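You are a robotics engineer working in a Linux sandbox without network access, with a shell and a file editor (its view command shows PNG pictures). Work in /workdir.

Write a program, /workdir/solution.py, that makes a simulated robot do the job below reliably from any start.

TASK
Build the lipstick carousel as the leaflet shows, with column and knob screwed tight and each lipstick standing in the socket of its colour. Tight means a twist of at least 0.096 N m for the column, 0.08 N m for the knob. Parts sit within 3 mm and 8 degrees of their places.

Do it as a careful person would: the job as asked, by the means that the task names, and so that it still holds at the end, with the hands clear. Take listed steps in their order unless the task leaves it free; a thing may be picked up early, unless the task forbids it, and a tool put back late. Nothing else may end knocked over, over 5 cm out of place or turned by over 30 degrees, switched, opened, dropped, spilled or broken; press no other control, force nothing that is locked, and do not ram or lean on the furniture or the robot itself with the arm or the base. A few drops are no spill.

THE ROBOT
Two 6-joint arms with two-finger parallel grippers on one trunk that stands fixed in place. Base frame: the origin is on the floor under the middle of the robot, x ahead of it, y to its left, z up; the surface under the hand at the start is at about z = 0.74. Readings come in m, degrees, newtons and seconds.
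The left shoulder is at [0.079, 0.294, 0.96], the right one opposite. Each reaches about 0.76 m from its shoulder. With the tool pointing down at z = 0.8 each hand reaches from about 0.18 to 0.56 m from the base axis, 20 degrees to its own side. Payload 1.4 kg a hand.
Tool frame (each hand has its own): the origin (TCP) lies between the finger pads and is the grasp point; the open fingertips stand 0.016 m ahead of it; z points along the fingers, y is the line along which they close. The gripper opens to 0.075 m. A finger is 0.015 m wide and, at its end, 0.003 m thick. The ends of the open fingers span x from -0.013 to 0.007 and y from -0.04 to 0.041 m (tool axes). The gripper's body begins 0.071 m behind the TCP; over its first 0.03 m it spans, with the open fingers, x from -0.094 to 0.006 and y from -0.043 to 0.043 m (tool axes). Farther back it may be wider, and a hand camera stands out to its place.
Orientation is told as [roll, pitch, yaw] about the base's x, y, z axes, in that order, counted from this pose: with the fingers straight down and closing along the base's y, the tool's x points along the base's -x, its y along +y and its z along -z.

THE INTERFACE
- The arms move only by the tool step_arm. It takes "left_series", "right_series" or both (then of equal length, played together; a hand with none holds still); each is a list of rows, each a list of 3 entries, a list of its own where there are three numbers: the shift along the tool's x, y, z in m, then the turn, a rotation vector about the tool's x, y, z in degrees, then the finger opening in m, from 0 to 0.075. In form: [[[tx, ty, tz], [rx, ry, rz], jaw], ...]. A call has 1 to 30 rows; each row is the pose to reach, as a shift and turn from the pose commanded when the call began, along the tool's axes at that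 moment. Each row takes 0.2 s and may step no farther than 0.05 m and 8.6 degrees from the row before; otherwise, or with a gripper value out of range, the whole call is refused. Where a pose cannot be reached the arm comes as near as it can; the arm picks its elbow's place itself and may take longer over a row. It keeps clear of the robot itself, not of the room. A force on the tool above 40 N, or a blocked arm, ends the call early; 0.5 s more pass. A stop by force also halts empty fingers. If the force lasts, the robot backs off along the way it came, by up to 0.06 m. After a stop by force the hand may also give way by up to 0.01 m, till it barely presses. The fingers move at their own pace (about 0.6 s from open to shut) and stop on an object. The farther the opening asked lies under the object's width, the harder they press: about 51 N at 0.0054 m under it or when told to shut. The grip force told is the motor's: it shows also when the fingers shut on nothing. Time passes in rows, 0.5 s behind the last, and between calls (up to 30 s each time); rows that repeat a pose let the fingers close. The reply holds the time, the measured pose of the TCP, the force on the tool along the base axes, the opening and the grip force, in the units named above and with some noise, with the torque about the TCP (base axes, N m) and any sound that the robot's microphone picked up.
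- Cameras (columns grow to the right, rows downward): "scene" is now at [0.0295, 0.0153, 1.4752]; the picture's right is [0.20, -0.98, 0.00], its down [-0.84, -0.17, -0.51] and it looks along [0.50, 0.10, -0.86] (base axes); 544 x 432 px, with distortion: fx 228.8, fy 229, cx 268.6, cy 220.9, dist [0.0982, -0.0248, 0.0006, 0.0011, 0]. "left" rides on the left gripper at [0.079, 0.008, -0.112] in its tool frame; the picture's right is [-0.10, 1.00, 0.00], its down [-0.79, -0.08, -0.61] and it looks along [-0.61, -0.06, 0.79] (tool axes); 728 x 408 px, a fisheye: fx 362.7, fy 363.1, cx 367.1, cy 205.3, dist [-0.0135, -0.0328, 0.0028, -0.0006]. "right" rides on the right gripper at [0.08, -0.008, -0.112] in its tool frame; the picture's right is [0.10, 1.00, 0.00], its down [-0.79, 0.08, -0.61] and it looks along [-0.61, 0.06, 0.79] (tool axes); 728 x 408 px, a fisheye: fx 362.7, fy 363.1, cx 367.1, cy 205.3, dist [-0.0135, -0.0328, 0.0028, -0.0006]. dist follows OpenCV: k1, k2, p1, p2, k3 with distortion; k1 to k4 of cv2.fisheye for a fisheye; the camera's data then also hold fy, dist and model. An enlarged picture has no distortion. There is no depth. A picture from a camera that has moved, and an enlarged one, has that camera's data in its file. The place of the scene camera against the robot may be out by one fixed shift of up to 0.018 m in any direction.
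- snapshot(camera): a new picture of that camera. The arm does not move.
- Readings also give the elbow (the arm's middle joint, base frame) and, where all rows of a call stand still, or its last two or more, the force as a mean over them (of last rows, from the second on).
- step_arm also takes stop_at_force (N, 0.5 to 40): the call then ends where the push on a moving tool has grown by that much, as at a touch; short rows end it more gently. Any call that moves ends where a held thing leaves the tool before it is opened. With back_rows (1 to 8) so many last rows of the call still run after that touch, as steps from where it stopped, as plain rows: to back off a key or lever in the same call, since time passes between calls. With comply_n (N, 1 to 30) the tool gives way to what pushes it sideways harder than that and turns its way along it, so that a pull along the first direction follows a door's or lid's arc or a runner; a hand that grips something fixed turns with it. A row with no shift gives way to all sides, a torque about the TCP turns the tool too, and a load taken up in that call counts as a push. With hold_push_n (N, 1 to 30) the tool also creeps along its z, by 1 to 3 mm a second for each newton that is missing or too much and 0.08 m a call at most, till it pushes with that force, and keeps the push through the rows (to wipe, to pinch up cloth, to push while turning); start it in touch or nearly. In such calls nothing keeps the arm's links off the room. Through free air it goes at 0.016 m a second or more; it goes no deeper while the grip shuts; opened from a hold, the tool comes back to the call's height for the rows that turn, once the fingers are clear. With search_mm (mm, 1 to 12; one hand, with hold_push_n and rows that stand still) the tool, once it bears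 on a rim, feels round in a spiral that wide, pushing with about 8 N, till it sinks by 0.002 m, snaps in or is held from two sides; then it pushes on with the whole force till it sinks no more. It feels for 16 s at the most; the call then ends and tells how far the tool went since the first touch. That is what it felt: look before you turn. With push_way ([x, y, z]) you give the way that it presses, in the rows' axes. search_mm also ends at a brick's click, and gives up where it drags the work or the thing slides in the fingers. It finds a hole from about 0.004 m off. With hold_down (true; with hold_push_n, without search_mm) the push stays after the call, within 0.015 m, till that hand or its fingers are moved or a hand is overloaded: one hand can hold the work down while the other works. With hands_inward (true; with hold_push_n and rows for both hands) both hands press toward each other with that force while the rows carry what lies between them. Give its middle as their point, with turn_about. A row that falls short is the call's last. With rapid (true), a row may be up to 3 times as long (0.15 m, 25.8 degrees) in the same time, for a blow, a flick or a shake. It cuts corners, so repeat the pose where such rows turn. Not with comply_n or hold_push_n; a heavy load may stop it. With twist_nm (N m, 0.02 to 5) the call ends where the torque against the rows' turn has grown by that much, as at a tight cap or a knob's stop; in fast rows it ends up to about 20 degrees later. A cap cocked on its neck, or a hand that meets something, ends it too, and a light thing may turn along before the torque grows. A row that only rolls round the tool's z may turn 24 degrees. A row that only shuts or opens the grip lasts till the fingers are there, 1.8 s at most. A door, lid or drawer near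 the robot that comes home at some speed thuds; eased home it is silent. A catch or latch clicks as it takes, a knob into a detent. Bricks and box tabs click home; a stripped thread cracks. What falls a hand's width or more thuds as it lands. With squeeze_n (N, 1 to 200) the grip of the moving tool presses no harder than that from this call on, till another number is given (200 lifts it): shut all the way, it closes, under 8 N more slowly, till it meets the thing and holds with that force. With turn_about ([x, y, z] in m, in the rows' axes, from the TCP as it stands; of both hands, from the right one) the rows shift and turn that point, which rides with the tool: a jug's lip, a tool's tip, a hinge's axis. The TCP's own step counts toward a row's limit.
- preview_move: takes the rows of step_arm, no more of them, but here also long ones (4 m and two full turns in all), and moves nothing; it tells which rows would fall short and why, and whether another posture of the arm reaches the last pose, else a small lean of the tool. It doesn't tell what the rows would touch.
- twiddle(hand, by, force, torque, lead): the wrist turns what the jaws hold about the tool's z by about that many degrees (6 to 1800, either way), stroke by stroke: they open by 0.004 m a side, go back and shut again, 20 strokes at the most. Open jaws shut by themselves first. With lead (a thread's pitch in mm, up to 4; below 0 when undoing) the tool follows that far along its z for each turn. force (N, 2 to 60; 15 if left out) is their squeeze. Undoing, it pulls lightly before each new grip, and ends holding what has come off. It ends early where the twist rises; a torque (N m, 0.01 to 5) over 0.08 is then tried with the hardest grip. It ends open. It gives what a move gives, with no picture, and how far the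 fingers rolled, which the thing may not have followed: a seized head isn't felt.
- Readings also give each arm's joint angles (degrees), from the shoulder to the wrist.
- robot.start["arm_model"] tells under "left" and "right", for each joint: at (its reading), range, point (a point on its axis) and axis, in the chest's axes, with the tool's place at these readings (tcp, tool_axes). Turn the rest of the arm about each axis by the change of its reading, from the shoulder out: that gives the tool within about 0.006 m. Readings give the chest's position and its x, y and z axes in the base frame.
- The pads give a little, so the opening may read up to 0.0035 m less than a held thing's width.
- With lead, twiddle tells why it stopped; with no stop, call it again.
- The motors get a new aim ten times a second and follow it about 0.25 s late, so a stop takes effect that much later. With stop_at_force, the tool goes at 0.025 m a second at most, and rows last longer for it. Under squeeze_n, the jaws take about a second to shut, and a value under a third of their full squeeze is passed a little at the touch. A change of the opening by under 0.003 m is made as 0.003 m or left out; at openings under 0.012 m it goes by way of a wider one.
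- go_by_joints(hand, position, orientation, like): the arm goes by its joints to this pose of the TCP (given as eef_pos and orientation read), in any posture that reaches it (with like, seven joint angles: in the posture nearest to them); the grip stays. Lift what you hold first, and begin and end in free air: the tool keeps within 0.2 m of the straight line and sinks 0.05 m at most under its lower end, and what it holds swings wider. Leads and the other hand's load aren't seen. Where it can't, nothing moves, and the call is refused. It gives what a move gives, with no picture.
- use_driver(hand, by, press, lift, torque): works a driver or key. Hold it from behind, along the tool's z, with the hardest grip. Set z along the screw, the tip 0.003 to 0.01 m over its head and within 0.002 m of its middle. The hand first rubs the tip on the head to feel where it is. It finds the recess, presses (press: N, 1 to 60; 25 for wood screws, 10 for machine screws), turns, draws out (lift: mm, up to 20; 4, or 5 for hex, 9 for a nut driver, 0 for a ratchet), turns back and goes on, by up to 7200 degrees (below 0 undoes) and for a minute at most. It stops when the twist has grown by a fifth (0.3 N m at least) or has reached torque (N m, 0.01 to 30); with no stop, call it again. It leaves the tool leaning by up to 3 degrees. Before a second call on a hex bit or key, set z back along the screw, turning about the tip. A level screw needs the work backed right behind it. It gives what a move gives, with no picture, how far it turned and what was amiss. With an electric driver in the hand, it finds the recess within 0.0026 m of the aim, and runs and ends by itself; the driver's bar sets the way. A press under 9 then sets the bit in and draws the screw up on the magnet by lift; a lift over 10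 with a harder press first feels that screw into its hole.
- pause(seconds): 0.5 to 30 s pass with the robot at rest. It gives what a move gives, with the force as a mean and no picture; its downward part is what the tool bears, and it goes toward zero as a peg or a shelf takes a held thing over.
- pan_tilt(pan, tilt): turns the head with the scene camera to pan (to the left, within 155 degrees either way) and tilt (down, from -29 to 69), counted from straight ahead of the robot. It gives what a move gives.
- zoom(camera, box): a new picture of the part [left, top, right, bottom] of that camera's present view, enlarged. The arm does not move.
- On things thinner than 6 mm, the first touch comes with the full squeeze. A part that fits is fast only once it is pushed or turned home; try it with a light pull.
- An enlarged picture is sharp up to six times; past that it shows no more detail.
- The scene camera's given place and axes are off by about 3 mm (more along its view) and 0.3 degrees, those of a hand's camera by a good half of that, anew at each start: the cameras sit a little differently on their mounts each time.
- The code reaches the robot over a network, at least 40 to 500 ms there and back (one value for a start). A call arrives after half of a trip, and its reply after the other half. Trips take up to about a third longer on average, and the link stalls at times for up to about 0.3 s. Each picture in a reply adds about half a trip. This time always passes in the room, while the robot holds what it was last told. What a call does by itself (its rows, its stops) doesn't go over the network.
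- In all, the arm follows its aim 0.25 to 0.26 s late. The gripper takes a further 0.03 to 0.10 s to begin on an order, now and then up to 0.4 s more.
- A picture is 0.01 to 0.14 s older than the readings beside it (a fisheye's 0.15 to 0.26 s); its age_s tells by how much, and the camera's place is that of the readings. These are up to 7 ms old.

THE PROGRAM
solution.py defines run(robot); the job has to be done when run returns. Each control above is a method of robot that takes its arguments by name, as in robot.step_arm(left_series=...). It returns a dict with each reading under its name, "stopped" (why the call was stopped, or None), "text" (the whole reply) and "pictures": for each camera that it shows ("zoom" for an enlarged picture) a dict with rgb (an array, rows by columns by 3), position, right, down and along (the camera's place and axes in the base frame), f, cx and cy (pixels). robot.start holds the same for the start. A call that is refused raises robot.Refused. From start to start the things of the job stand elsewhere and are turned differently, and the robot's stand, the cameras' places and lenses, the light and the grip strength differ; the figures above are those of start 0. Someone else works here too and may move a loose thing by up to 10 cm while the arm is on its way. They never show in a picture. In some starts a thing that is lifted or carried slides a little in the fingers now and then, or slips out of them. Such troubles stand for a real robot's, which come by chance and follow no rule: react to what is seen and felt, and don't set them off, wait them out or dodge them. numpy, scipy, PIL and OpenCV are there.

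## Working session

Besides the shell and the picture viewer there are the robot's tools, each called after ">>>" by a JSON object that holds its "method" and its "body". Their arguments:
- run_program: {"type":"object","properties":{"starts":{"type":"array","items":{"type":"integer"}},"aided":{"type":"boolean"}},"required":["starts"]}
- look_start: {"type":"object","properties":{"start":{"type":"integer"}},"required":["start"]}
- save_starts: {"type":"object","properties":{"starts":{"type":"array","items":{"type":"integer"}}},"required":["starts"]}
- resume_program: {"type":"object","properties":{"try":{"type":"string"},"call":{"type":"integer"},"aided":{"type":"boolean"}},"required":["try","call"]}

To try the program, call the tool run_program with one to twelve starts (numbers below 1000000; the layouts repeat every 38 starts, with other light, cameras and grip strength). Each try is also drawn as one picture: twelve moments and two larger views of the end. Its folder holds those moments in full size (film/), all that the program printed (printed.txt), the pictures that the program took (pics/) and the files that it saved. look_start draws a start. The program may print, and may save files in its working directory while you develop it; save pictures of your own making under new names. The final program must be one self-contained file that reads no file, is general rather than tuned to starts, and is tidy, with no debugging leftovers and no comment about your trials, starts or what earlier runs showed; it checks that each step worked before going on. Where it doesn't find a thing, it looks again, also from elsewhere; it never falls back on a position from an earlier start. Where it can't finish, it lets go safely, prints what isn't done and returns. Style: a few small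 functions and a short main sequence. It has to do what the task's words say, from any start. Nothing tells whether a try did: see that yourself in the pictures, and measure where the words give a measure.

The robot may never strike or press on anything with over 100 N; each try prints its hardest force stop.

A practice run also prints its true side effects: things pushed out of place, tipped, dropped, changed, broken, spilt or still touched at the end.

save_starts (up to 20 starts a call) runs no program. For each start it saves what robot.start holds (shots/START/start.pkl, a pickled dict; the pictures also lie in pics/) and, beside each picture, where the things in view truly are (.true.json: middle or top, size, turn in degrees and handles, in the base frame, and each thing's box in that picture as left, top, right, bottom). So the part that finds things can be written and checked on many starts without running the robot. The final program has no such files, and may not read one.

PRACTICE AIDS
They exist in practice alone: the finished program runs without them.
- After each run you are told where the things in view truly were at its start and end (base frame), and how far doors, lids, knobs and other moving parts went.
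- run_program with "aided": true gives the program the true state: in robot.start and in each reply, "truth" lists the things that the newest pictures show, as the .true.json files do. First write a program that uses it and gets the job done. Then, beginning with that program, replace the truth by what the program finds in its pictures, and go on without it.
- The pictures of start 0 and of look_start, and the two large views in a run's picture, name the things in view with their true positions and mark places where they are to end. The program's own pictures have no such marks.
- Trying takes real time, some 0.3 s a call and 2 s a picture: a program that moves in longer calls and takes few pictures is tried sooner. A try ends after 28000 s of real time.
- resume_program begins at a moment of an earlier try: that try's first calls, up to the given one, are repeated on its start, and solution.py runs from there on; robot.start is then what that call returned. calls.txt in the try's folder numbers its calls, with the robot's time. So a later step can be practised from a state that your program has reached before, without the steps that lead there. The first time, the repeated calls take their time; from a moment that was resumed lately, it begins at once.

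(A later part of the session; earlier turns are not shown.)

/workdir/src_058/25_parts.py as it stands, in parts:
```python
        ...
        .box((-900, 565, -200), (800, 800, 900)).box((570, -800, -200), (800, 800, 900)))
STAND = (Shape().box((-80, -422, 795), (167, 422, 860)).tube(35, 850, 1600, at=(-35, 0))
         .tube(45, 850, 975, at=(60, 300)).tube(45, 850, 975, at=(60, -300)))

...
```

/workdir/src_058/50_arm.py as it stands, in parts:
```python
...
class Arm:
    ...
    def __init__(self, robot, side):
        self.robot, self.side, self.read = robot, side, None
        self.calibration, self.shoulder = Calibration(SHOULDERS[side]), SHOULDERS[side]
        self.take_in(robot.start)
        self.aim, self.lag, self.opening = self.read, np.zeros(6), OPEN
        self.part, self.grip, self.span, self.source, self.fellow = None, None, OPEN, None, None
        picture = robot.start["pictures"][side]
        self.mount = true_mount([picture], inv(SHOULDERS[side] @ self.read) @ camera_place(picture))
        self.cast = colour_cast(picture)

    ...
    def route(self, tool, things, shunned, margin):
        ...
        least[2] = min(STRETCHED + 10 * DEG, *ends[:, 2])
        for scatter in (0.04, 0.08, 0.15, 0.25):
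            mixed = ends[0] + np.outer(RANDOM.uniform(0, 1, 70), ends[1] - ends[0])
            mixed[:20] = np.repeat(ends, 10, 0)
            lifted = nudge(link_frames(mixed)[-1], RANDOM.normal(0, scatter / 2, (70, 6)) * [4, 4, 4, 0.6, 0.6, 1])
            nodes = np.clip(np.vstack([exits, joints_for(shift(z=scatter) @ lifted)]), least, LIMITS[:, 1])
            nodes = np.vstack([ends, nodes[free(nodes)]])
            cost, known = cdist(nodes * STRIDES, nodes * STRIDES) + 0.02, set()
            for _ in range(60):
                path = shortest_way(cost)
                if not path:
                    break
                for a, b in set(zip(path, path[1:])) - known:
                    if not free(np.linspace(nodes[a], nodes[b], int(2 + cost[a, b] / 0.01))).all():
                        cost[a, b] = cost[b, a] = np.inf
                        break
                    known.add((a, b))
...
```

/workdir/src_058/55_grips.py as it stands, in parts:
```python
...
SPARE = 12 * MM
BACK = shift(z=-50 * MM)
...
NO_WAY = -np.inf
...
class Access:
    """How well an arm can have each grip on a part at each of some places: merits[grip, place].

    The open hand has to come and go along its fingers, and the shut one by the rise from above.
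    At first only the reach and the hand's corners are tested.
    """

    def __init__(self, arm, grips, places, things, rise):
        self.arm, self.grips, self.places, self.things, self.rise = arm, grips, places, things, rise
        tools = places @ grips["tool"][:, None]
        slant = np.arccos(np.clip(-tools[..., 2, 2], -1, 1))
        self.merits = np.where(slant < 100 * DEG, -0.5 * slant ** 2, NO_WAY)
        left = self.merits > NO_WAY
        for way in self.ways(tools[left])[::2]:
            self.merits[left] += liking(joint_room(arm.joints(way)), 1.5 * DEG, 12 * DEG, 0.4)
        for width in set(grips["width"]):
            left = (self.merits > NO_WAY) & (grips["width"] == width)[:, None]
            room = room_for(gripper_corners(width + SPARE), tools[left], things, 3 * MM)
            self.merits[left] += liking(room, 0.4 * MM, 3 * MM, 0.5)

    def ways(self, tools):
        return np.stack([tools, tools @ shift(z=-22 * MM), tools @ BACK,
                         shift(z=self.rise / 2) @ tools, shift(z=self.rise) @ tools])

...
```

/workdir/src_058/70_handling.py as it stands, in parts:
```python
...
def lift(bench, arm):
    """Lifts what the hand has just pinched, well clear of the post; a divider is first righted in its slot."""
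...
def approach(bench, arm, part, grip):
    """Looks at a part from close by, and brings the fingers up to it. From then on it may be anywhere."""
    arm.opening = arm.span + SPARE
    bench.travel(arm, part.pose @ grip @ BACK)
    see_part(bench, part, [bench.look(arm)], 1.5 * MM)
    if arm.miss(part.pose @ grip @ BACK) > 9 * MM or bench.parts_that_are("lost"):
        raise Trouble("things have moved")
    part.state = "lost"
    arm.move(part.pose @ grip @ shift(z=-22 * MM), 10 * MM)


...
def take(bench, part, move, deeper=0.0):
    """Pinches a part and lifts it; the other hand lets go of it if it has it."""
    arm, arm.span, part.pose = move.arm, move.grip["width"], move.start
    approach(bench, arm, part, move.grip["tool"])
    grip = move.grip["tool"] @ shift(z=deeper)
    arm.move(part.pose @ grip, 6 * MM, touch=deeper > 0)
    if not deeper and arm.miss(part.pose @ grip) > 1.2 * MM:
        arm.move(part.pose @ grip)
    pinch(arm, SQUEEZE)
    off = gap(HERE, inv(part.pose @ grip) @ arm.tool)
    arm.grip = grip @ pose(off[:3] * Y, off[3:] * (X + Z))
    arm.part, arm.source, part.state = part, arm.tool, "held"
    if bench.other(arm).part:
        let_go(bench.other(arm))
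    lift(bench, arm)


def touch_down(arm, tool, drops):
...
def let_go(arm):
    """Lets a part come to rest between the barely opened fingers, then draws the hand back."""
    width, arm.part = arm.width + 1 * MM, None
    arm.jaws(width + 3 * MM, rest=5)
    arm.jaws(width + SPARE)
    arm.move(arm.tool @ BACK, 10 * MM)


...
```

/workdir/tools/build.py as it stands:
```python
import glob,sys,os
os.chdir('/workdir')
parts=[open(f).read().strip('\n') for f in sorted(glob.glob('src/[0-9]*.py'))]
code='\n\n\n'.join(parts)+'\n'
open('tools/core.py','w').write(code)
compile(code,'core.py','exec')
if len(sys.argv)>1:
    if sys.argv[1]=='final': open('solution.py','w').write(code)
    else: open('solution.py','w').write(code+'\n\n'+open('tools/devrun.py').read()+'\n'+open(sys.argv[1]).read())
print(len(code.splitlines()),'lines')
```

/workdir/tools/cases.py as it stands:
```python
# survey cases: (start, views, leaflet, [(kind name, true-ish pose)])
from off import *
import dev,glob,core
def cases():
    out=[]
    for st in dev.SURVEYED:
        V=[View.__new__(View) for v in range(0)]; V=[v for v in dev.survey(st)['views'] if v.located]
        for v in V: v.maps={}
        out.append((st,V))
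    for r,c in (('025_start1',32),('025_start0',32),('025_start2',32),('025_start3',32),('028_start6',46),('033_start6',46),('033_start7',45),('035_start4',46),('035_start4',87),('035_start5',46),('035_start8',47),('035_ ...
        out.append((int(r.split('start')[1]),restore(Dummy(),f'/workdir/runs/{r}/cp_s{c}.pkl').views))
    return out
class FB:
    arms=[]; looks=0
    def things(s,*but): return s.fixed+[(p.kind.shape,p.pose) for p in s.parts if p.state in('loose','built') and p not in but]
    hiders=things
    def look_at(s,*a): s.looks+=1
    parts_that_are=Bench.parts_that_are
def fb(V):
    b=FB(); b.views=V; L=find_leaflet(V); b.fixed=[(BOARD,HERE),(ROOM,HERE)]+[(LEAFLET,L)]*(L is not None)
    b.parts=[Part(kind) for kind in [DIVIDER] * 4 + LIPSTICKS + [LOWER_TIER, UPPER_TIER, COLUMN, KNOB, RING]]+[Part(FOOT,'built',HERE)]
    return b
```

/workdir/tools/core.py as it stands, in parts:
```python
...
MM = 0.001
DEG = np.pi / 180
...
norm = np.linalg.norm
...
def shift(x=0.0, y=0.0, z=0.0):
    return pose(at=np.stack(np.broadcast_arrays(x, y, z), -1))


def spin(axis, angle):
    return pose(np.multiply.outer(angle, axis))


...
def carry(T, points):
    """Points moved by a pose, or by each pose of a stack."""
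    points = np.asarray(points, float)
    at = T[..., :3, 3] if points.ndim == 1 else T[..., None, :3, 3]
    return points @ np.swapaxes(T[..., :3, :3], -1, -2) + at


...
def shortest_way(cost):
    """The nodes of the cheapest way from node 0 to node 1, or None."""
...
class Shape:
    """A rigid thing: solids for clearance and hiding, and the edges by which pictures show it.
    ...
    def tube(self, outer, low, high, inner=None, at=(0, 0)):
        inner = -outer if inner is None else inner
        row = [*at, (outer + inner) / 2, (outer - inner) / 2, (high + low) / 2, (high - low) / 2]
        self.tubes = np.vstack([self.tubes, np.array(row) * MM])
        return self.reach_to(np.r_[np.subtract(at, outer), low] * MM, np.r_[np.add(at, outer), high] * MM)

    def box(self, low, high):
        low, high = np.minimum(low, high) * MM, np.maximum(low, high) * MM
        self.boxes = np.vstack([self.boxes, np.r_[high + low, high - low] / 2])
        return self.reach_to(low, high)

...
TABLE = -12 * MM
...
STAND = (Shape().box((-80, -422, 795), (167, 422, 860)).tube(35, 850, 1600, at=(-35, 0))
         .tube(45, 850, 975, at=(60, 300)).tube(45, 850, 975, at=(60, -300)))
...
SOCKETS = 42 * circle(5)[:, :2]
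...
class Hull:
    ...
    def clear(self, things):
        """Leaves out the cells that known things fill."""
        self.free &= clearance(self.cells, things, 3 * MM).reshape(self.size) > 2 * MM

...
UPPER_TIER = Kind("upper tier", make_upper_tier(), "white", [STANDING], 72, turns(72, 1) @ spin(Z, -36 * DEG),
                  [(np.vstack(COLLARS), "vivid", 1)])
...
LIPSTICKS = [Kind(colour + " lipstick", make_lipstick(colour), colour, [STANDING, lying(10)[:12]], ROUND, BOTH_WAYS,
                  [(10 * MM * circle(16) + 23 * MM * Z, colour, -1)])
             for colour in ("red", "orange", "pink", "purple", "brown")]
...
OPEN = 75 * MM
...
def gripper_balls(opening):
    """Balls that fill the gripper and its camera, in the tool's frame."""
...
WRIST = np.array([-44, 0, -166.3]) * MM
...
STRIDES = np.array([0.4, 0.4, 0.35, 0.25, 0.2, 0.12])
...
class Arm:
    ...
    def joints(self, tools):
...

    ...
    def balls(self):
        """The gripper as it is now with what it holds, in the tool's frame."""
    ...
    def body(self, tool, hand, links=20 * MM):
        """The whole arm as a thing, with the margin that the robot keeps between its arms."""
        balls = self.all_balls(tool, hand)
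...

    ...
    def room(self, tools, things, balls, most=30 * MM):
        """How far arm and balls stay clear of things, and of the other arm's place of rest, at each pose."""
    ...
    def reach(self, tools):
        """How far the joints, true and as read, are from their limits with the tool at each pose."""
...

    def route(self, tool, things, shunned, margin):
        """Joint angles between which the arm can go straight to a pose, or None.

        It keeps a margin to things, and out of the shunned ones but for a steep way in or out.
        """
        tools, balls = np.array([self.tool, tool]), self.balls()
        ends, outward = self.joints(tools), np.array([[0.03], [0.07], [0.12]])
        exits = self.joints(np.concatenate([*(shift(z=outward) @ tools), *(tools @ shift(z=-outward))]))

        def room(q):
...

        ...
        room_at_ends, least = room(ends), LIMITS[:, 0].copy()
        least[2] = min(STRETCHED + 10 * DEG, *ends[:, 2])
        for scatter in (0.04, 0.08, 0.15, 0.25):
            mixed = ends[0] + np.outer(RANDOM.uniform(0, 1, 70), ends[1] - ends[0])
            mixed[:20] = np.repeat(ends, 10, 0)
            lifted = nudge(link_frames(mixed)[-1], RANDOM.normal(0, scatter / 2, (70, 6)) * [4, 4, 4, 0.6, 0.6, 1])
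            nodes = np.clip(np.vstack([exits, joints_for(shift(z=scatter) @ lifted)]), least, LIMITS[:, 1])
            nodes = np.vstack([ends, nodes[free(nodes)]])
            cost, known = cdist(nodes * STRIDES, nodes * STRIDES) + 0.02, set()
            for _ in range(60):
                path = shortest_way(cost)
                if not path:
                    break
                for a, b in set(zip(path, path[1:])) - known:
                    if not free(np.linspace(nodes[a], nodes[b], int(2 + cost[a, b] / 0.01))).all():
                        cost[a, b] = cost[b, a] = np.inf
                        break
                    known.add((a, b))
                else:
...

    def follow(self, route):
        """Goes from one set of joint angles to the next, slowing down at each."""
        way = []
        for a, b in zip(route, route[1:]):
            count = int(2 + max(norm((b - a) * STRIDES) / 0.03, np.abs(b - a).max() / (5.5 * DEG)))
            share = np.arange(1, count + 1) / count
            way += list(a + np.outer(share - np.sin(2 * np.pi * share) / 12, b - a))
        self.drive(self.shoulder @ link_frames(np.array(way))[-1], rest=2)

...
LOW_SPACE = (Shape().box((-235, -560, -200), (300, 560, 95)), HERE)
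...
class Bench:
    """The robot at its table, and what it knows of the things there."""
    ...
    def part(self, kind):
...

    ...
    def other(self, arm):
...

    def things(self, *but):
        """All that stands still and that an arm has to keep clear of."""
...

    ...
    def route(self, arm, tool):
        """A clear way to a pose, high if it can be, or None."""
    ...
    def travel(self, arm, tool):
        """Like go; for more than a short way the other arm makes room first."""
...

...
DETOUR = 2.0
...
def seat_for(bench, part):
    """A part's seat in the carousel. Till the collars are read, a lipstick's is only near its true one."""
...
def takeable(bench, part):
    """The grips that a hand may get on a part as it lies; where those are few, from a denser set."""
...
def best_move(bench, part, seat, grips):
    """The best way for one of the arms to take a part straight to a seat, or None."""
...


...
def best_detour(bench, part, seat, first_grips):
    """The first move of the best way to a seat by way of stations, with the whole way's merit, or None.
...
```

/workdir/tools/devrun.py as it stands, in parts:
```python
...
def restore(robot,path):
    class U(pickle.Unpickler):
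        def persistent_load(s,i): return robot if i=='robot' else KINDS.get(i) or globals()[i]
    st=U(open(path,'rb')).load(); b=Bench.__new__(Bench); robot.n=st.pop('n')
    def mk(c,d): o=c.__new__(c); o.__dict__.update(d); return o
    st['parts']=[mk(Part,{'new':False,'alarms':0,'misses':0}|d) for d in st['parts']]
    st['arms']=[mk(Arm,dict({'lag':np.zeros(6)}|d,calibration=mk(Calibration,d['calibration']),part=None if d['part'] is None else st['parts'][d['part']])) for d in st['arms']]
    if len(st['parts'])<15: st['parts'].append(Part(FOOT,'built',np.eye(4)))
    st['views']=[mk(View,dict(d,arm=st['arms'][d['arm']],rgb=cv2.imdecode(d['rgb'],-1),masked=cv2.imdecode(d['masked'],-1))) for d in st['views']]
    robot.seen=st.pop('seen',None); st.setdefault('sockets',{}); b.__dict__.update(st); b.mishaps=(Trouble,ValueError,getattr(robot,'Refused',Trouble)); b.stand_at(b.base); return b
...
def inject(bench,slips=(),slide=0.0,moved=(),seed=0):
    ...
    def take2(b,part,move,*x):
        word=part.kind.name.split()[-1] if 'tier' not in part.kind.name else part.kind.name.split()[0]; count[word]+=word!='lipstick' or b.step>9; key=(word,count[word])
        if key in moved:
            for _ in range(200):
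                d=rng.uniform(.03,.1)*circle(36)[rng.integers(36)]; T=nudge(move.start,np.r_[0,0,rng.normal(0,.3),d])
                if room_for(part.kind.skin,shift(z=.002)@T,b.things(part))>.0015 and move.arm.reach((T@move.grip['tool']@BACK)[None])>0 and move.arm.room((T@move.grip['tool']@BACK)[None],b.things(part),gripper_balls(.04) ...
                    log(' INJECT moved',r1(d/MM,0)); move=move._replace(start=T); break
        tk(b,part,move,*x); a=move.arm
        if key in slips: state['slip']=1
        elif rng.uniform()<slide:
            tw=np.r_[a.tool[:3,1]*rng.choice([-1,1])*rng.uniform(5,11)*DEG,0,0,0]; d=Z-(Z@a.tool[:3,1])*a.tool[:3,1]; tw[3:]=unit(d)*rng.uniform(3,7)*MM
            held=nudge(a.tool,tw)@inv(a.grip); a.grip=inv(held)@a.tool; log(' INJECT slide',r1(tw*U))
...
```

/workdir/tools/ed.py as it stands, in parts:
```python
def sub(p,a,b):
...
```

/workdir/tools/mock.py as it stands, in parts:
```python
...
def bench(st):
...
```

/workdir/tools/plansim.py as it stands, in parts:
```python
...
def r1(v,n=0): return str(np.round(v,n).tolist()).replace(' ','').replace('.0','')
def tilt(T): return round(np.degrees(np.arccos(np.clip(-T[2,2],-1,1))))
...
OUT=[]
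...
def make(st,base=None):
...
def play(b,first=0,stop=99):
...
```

```bash
cd /workdir; export PYTHONPATH=$PYTHONPATH:/workdir/tools OMP_NUM_THREADS=1; python - <<'E'
from ed import *
sub('src/25_parts.py','''STAND = (Shape().box((-80, -422, 795), (167, 422, 860)).tube(35, 850, 1600, at=(-35, 0))
         .tube(45, 850, 975, at=(60, 300)).tube(45, 850, 975, at=(60, -300)))''','''STAND = (Shape().box((-80, -445, 795), (167, 445, 860)).tube(35, 850, 1600, at=(-35, 0))
         .tube(55, 850, 975, at=(60, 300)).tube(55, 850, 975, at=(60, -300)))''')
sub('src/50_arm.py','''        self.aim, self.lag, self.opening = self.read, np.zeros(6), OPEN
''','''        self.aim, self.lag, self.opening, self.attempts = self.read, np.zeros(6), OPEN, []
''')
sub('src/55_grips.py','''    At first only the reach and the hand's corners are tested.
''','''    At first only the reach and the hand's corners are tested. What the arm has tried in vain counts less.
''')
sub('src/55_grips.py','''        left = self.merits > NO_WAY
        for way in self.ways(tools[left])[::2]:''','''        for tried in arm.attempts:
            self.merits -= norm(carry(tools - tried, WRIST), axis=-1) < 40 * MM
        left = self.merits > NO_WAY
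        for way in self.ways(tools[left])[::2]:''')
sub('src/70_handling.py','''    arm.opening = arm.span + SPARE
    bench.travel(arm, part.pose @ grip @ BACK)
    see_part''','''    arm.opening = arm.span + SPARE
    arm.attempts.append(part.pose @ grip)
    bench.travel(arm, part.pose @ grip @ BACK)
    see_part''')
sub('src/70_handling.py','''        let_go(bench.other(arm))
    lift(bench, arm)
''','''        let_go(bench.other(arm))
    lift(bench, arm)
    arm.attempts.clear()
''')
sub('tools/devrun.py',"{'lag':np.zeros(6)}","{'lag':np.zeros(6),'attempts':[]}")
E
python tools/build.py; cat tools/plansim.py; cat tools/layouts.py
```

```text
2460 lines
# planning-level simulation: ideal arms, no pictures.  plansim.py layout[:baselayout] ...
import sys,os,pickle,time
sys.path.insert(0,'/workdir/tools')
exec(open('/workdir/tools/core.py').read())
R0=np.diag([-1.,1,-1])
LAY=pickle.load(open('/workdir/view/layouts.pkl','rb'))
KINDS={k.name:k for k in [FOOT,RING,LOWER_TIER,UPPER_TIER,DIVIDER,COLUMN,KNOB]+LIPSTICKS}
def r1(v,n=0): return str(np.round(v,n).tolist()).replace(' ','').replace('.0','')
def tilt(T): return round(np.degrees(np.arccos(np.clip(-T[2,2],-1,1))))
class Mock:
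    class Refused(Exception): pass
    def __init__(s):
        s.start=pickle.load(open('/workdir/shots/0/start.pkl','rb')); s.T={}; s.w={'left':.075,'right':.075}; s.t=0
        for h in s.w:
            T=pose(at=s.start[h+'_eef_pos']); T[:3,:3]=Rotation.from_euler('xyz',s.start[h+'_orientation'],degrees=True).as_matrix()@R0; s.T[h]=T
    def step_arm(s,**kw):
        for h,a in zip(s.T,s.b.arms):
            rows=kw.get(h+'_series')
            if rows: s.T[h]=s.T[h]@pose(np.radians(rows[-1][1]),rows[-1][0]); s.w[h]=rows[-1][2] or a.span-.001; s.t+=0.2*len(rows)+0.8
        r=dict(stopped=None,clock=s.t,text='')
        for h,T in s.T.items():
            r[h+'_eef_pos']=T[:3,3].tolist(); r[h+'_orientation']=Rotation.from_matrix(T[:3,:3]@R0).as_euler('xyz',degrees=True).tolist(); r[h+'_gripper_width']=s.w[h]; r[h+'_torque']=[0,0,0]
        return r
def look(b,arm):
    v=type('V',(),dict(place=arm.tool@arm.mount,located=True,arm=arm)); b.views=b.views[-23:]+[v]; return v
Bench.look=look; Calibration.PLAY=1e-6
def see_part(b,p,*a): p.state='loose'; return 1
def see_grip(*a): pass
def follow_carousel(*a): return True
def find_lost(b):
    for p in b.parts_that_are('lost'): p.state='loose'
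def read_collars(b): b.sockets=dict(zip(LIPSTICKS,RANDOM.permutation(SOCKETS)*MM))
def wind_down(arm,part,way,rows): part.pose=shift(z=TIGHT[part.kind]-part.pose[2,3])@part.pose
def turn(arm,way,*a): arm.settle(way[0],1.5*MM); return 1
class Fit0(Fit):
    def __init__(s,shape,guess,*a,**k): s.pose=guess; s.share=0
Fit=Fit0
OUT=[]
def wrap(name,before=None,after=None):
    f=globals()[name]
    @functools.wraps(f)
    def g(*a):
        before and before(*a)
        try: r=f(*a)
        except Trouble as e:
            if not getattr(e,'told',0): e.told=1; OUT.append(f'!!{name}:{e}')
            raise
        after and after(r,*a); return r
    globals()[name]=g
wrap('take',lambda b,p,m,*x:OUT.append(f'{p.kind.name[:3]}{m.arm.side[0].upper()}{m.merit:.1f}'))
wrap('advance',None,lambda r,b,p:r or OUT.append(f'NOWAY({p.kind.name} {r1(p.middle/MM)})'))
wrap('move_aside',None,lambda r,b,p:OUT.append('<aside' if r else f'NOASIDE({p.kind.name} {r1(p.middle/MM)})'))
for n in('put','screw','build_in','check','free_hands'): wrap(n)
M=np.diag([1.,-1,1,1]); LAY[-7]=(M@LAY[7][0]@M,)
def make(st,base=None):
    m=Mock(); b=m.b=Bench(m); B,leaf,parts=LAY[st]
    for a in b.arms: a.follow([a.q,HOME])
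    b.stand_at(LAY[st if base is None else base][0]); b.leaflet=(LEAFLET,leaf)
    for a in b.arms: a.calibration=Calibration(a.shoulder)
    for p,(n,T,flat) in zip(b.parts,parts): p.state,p.pose,p.flat,p.new='loose',T.copy(),flat,True
    return b
def play(b,first=0,stop=99):
    try:
        for s in steps_for(b)[first:stop]:
            for k in range(3):
                try: free_hands(b); find_lost(b); s[0](b,*s[1:]); break
                except Trouble:
                    if k==2: raise
        return 'OK'
    except Trouble as e: return f'FAIL {e}'
if __name__=='__main__':
  for a in sys.argv[1:]:
    t=time.process_time(); OUT.clear(); b=make(*map(int,a.split(':'))); r=play(b)
    print(a,r,f'cpu {time.process_time()-t:.0f}',' '.join(o for o in OUT if not(o[3:4] in 'LR' and o[4:5] in '-0' and float(o[4:])>-2.5)),'| takes',sum(o[3:4] in 'LR' and o[4:5] in '-0' for o in OUT),flush=True)
# gathers layouts (board pose, leaflet, part poses) from surveys into view/layouts.pkl
from cases import *
import cam,glob
P='/workdir/view/layouts.pkl'; out=pickle.load(open(P,'rb')) if os.path.exists(P) else {}
for d in sorted(glob.glob('/workdir/runs/0[3-9]*')):
    st=int(d.split('start')[1])%38
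    for f in sorted(glob.glob(d+'/cp_[0-9]*.pkl'),key=lambda f:int(f.split('cp_')[1][:-4]))[:4]:
        if st in out: break
        b=restore(Dummy(),f)
        if all(p.state=='loose' for p in b.parts[:-1]): out[st]=(b.base,b.leaflet[1],[(p.kind.name,p.pose,p.flat) for p in b.parts[:-1]])
for st in dev.SURVEYED+[1]:
    if st in out: continue
    V=[v for v in dev.survey(st)['views'] if v.located] if st!=1 else restore(Dummy(),'/workdir/runs/025_start1/cp_s32.pkl').views
    for v in V: v.maps={}
    b=fb(V); search(b,TABLE_SPACE,True)
    for p in b.parts_that_are('lost'):
        f=best_fit(b,p,Hull(V,*TABLE_SPACE,b.things())); p.pose,p.flat=f.pose,f.flat; print(st,p.kind.name,f.share,r1(p.middle/MM,0))
    out[st]=(inv(cam.board(st)),b.fixed[2][1],[(p.kind.name,p.pose,p.flat) for p in b.parts[:-1]])
pickle.dump(out,open(P,'wb')); print(sorted(out))
for st in sorted(out):
    L=out[st][1]; print(st,r1(inv(out[st][0])[:2,3],2),'leaf',r1(L[:2,3]/MM,0),round(np.degrees(np.arctan2(-L[0,1],L[1,1]))))
```

```bash
cd /workdir; export PYTHONPATH=$PYTHONPATH:/workdir/tools OMP_NUM_THREADS=1; timeout 100 python tools/layouts.py 2>&1 | cut -c1-150 | head -42 | awk '{printf "%s | ",$0}'; echo; (timeout 420 python tools/plansim.py 2 7 17 -7 8 11 14 20 23 26 29 32 35 > /tmp/p1.txt 2>&1 &); timeout 420 python tools/plansim.py 5 31 3 1 9 13 19 22 25 28 34 37 > /tmp/p2.txt 2>&1; sleep 20; cat /tmp/p1.txt /tmp/p2.txt | cut -c1-260
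```

```text
[0, 1, 2, 3, 4, 5, 6, 7, 8, 9, 10, 11, 12, 13, 14, 15, 16, 17, 18, 19, 20, 21, 22, 23, 24, 25, 26, 27, 28, 29, 30, 31, 32, 33, 34, 35, 36, 37] | 0 [0.43,0.09] leaf [220.0,-20.0] -6 | 1 [0.48,0.04] leaf [212.0,-98.0] 12 | 2 [0.38,0.04] leaf [205.0,80.0] 8 | 3 [0.38,0.14] leaf [152.0,-73.0] 0 | 4 [0.48,0.04] leaf [165.0,111.0] -6 | 5 [0.38,-0.01] leaf [188.0,-68.0] -7 | 6 [0.48,0.03] leaf [171.0,-87.0] 7 | 7 [0.44,-0.16] leaf [216.0,27.0] 4 | 8 [0.38,0.09] leaf [188.0,-3.0] 4 | 9 [0.48,0.09] leaf [190.0,17.0] -11 | 10 [0.43,0.14] leaf [198.0,-15.0] 3 | 11 [0.53,0.09] leaf [167.0,16.0] -4 | 12 [0.43,0.09] leaf [182.0,-127.0] 12 | 13 [0.38,0.09] leaf [163.0,-14.0] 5 | 14 [0.43,0.09] leaf [200.0,88.0] 16 | 15 [0.48,-0.01] leaf [182.0,-110.0] 2 | 16 [0.48,0.14] leaf [144.0,-8.0] -4 | 17 [0.38,0.04] leaf [159.0,-78.0] -1 | 18 [0.38,-0.01] leaf [163.0,95.0] -10 | 19 [0.38,0.09] leaf [206.0,-78.0] -8 | 20 [0.48,0.15] leaf [182.0,-147.0] 12 | 21 [0.38,0.14] leaf [201.0,-99.0] -10 | 22 [0.48,0.14] leaf [207.0,24.0] -15 | 23 [0.38,0.09] leaf [203.0,35.0] -10 | 24 [0.53,0.09] leaf [183.0,-130.0] 0 | 25 [0.43,0.09] leaf [187.0,92.0] -5 | 26 [0.38,0.05] leaf [184.0,13.0] -9 | 27 [0.48,-0.01] leaf [155.0,76.0] -2 | 28 [0.43,0.1] leaf [198.0,39.0] 11 | 29 [0.43,0.1] leaf [201.0,82.0] 8 | 30 [0.38,0.05] leaf [205.0,54.0] 0 | 31 [0.48,-0.2] leaf [200.0,-89.0] -8 | 32 [0.43,-0.01] leaf [201.0,84.0] 2 | 33 [0.38,0.09] leaf [205.0,66.0] -4 | 34 [0.48,-0.02] leaf [202.0,26.0] 2 | 35 [0.38,0.05] leaf [191.0,133.0] -2 | 36 [0.43,0.14] leaf [199.0,-108.0] 10 | 37 [0.38,0.1] leaf [207.0,-11.0] -7 | 
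2 OK cpu 54 redR-2.8 <aside purR-3.9 !!put:there is no clear way for the right arm | takes 16
7 OK cpu 38 broR-2.8 | takes 15
17 OK cpu 79 redL-3.7 <aside colL-3.2 knoR-4.7 oraR-3.2 | takes 18
Traceback (most recent call last):
  File "/workdir/tools/plansim.py", line 73, in <module>
    t=time.process_time(); OUT.clear(); b=make(*map(int,a.split(':'))); r=play(b)
                                          ~~~~^^^^^^^^^^^^^^^^^^^^^^^^
  File "/workdir/tools/plansim.py", line 56, in make
    m=Mock(); b=m.b=Bench(m); B,leaf,parts=LAY[st]
                              ^^^^^^^^^^^^
ValueError: not enough values to unpack (expected 3, got 1)
5 OK cpu 65 colR-3.5 pinR-3.7 purL-3.0 !!put:there is no clear way for the left arm | takes 17
31 OK cpu 37 NOWAY(lower tier [21,337,14]) colR-2.8 | takes 14
3 OK cpu 42 colL-2.9 <aside | takes 15
1 OK cpu 65 purL-4.2 <aside <aside colR-2.8 <aside redL-3.0 oraL-3.7 | takes 19
9 OK cpu 52 purL-5.8 <aside knoL-4.2 broR-3.1 | takes 17
13 OK cpu 69 redL-3.5 <aside broL-3.8 <aside colL-3.7 knoR-4.4 pinR-3.3 | takes 19
19 OK cpu 62 knoR-4.2 redR-3.4 broR-3.1 | takes 17
```

```bash
cd /workdir; export PYTHONPATH=$PYTHONPATH:/workdir/tools OMP_NUM_THREADS=1; cat > tools/t_way.py <<'E'
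import sys
sys.argv=[sys.argv[0]]+sys.argv[1:]
src=open('/workdir/tools/plansim.py').read().split("if __name__")[0]; exec(src)
go0=Bench.go
def go(b,arm,tool):
    try: return go0(b,arm,tool)
    except Trouble:
        o=b.other(arm); T=np.array([arm.tool,tool]); th=b.things()+[o.body(o.tool,o.balls())]
        print('NOWAY',arm.side,arm.part and arm.part.kind.name,r1(T[:,:3,3]/MM),[tilt(t) for t in T],'q',r1(arm.joints(T)/DEG),'reach',r1(arm.reach(T)/DEG),'other q',r1(o.q/DEG))
        for k,t in enumerate(th):
            r=arm.room(T,[t],arm.balls())
            if r.min()<25*MM: print('   thing',k,r1(t[1][:3,3]/MM),r1(r/MM))
        print('   again',[b.route(arm,tool) is not None for _ in range(3)],flush=True)
        raise
Bench.go=go
for a in sys.argv[1:]:
    OUT.clear(); print(a,play(make(int(a))),[o for o in OUT if '!!' in o or 'NO' in o],flush=True)
E
timeout 200 python tools/t_way.py 2 > /tmp/p1.txt 2>&1 & timeout 200 python tools/t_way.py 5 > /tmp/p2.txt 2>&1; wait; cat /tmp/p1.txt /tmp/p2.txt
```

```text
NOWAY right purple lipstick [[131,-138,44],[-150,-34,39]] [6, 6] q [[23,66,-47,-25,-2,-23],[63,33,17,-54,3,27]] reach [16,45] other q [-0,-25,22,-17,0,0]
   thing 0 [0,0,0] [23,30]
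   thing 2 [-380,-40,-752] [30,21]
   again [False, False, False]
2 OK ['!!put:there is no clear way for the right arm']
NOWAY left purple lipstick [[-177,-93,44],[16,354,51]] [13, 13] q [[-61,54,-18,-29,-12,60],[-4,37,11,-41,11,-56]] reach [20,32] other q [0,-25,22,-17,-0,-0]
   thing 2 [-378,6,-753] [25,30]
   again [False, False, False]
NOWAY left purple lipstick [[-177,-93,44],[1,216,51]] [13, 13] q [[-61,54,-18,-29,-12,60],[-3,34,17,-44,-12,62]] reach [20,35] other q [0,-25,22,-17,-0,-0]
   thing 2 [-378,6,-753] [25,30]
   again [True, False, False]
5 OK ['!!put:there is no clear way for the left arm', '!!put:there is no clear way for the left arm']
```

```bash
cd /workdir; export PYTHONPATH=$PYTHONPATH:/workdir/tools OMP_NUM_THREADS=1; cmp solution.py final_058.py && echo "solution = final_058"; cat > tools/t_way2.py <<'E'
import sys,inspect,textwrap
src=open('/workdir/tools/plansim.py').read().split("if __name__")[0]; exec(src)
core=open('/workdir/tools/core.py').read(); a=core.index('    def route(self, tool, things, shunned'); text=textwrap.dedent(core[a:core.index('    def follow(self')])
def variant(*subs):
    t=text
    for x,y in subs: assert x in t,x; t=t.replace(x,y)
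    d=dict(globals()); exec(t,d); return d['route']
V={'old':variant(),'200':variant(('range(60)','range(200)')),'sq':variant(('cdist(nodes * STRIDES, nodes * STRIDES) + 0.02, set()','cdist(nodes * STRIDES, nodes * STRIDES) + 0.02, set()'),('path = shortest_way(cost)','path = shortest_way(cost + (cost / 0.25) ** 4 * (_ > 20))'))}
go0=Bench.go
def go(b,arm,tool):
    try: return go0(b,arm,tool)
    except Trouble:
        o=b.other(arm); th=b.things()+[o.body(o.tool,o.balls())]
        for n,f in V.items():
            for sh,m in(([LOW_SPACE],22*MM),([],5*MM)):
                t=time.process_time(); R=[f(arm,tool,th,sh,m) for _ in range(4)]
                print(n,len(sh),[r is not None and len(r) for r in R],round((time.process_time()-t)/4,1),flush=True)
        os._exit(0)
Bench.go=go
play(make(int(sys.argv[1])))
E
timeout 280 python tools/t_way2.py 2 > /tmp/p1.txt 2>&1 & timeout 280 python tools/t_way2.py 5 > /tmp/p2.txt 2>&1; wait; cat /tmp/p1.txt; echo; cat /tmp/p2.txt
```

```text
solution = final_058
old 1 [False, False, False, False] 2.9
old 0 [False, False, False, False] 2.4
200 1 [4, 4, 4, 5] 3.9
200 0 [3, 3, 3, 3] 3.6
<string>:28: RuntimeWarning: invalid value encountered in multiply
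sq 1 [10, 10, 11, 10] 1.2
sq 0 [9, 10, 8, 10] 1.0

old 1 [False, False, False, False] 2.4
old 0 [False, False, False, False] 2.2
200 1 [4, 4, 5, 5] 4.0
200 0 [4, 3, 4, 4] 3.9
<string>:28: RuntimeWarning: invalid value encountered in multiply
sq 1 [10, 11, 10, 9] 1.2
sq 0 [9, 10, 11, 10] 1.1
```

```bash
cd /workdir; export PYTHONPATH=$PYTHONPATH:/workdir/tools OMP_NUM_THREADS=1; python - <<'E'
from ed import *
sub('src/50_arm.py','for _ in range(60):','for _ in range(200):')
E
python tools/build.py; cat > tools/t_vary.py <<'E'
src=open('/workdir/tools/plansim.py').read().split("if __name__")[0]; exec(src)
b=make(2); p=b.part(LIPSTICKS[0]); p.pose=shift(-.150,.419,TABLE)@spin(Z,59*DEG)@p.kind.postures[-1][0][0] if p.kind.postures[-1][0].ndim==3 else shift(-.150,.419,TABLE)@spin(Z,59*DEG)@p.kind.postures[-1][0]
b.sockets=dict(zip(LIPSTICKS,SOCKETS*MM)); u=b.part(UPPER_TIER); u.pose=shift(z=106*MM); u.state='built'
for k in range(5):
    s=seat_for(b,p); g=takeable(b,p); m=best_move(b,p,s,g)
    if not m or m.merit<-DETOUR-.5: d=best_detour(b,p,s,g); m=d if d and(not m or d.merit>m.merit) else m
    T=m.start@m.grip['tool']; print(m.arm.side,round(m.merit,1),r1(T[:3,3]/MM),r1(T[:3,2],2),r1(T[:3,0],2),'stand room',r1(m.arm.room(np.array([T,T@BACK]),[(STAND,b.base)],gripper_balls(.031))/MM)); m.arm.attempts.append(T)
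E
timeout 100 python tools/t_vary.py > /tmp/p1.txt 2>&1 & timeout 150 python tools/plansim.py 2 > /tmp/p2.txt 2>&1; wait; cat /tmp/p1.txt /tmp/p2.txt
```

```text
2460 lines
left -1.5 [-148,417,10] [-0.27,-0.12,-0.96] [-0.46,-0.85,0.24] stand room [30,30]
left -2.5 [-148,417,10] [-0.27,-0.12,-0.96] [-0.46,-0.85,0.24] stand room [30,30]
left -2.7 [-154,413,10] [-05,-09,-0.99] [-0.51,-0.85,0.1] stand room [15,30]
left -3.5 [-148,417,10] [-0.27,-0.12,-0.96] [-0.46,-0.85,0.24] stand room [30,30]
left -3.7 [-154,413,10] [-05,-09,-0.99] [-0.51,-0.85,0.1] stand room [15,30]
2 OK cpu 44 redR-2.8 <aside purR-4.3 | takes 16
```

```bash
cd /workdir; export PYTHONPATH=$PYTHONPATH:/workdir/tools OMP_NUM_THREADS=1; python tools/build.py final; awk 'length>120' solution.py; diff final_058.py solution.py; cp solution.py final_062.py; cp -r src src_062
```

```text
2460 lines
335,336c335,336
< STAND = (Shape().box((-80, -422, 795), (167, 422, 860)).tube(35, 850, 1600, at=(-35, 0))
<          .tube(45, 850, 975, at=(60, 300)).tube(45, 850, 975, at=(60, -300)))
---
> STAND = (Shape().box((-80, -445, 795), (167, 445, 860)).tube(35, 850, 1600, at=(-35, 0))
>          .tube(55, 850, 975, at=(60, 300)).tube(55, 850, 975, at=(60, -300)))
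1154c1154
<         self.aim, self.lag, self.opening = self.read, np.zeros(6), OPEN
---
>         self.aim, self.lag, self.opening, self.attempts = self.read, np.zeros(6), OPEN, []
1312c1312
<             for _ in range(60):
---
>             for _ in range(200):
1430c1430
<     At first only the reach and the hand's corners are tested.
---
>     At first only the reach and the hand's corners are tested. What the arm has tried in vain counts less.
1437a1438,1439
>         for tried in arm.attempts:
>             self.merits -= norm(carry(tools - tried, WRIST), axis=-1) < 40 * MM
2081a2084
>     arm.attempts.append(part.pose @ grip)
2117a2121
>     arm.attempts.clear()
```

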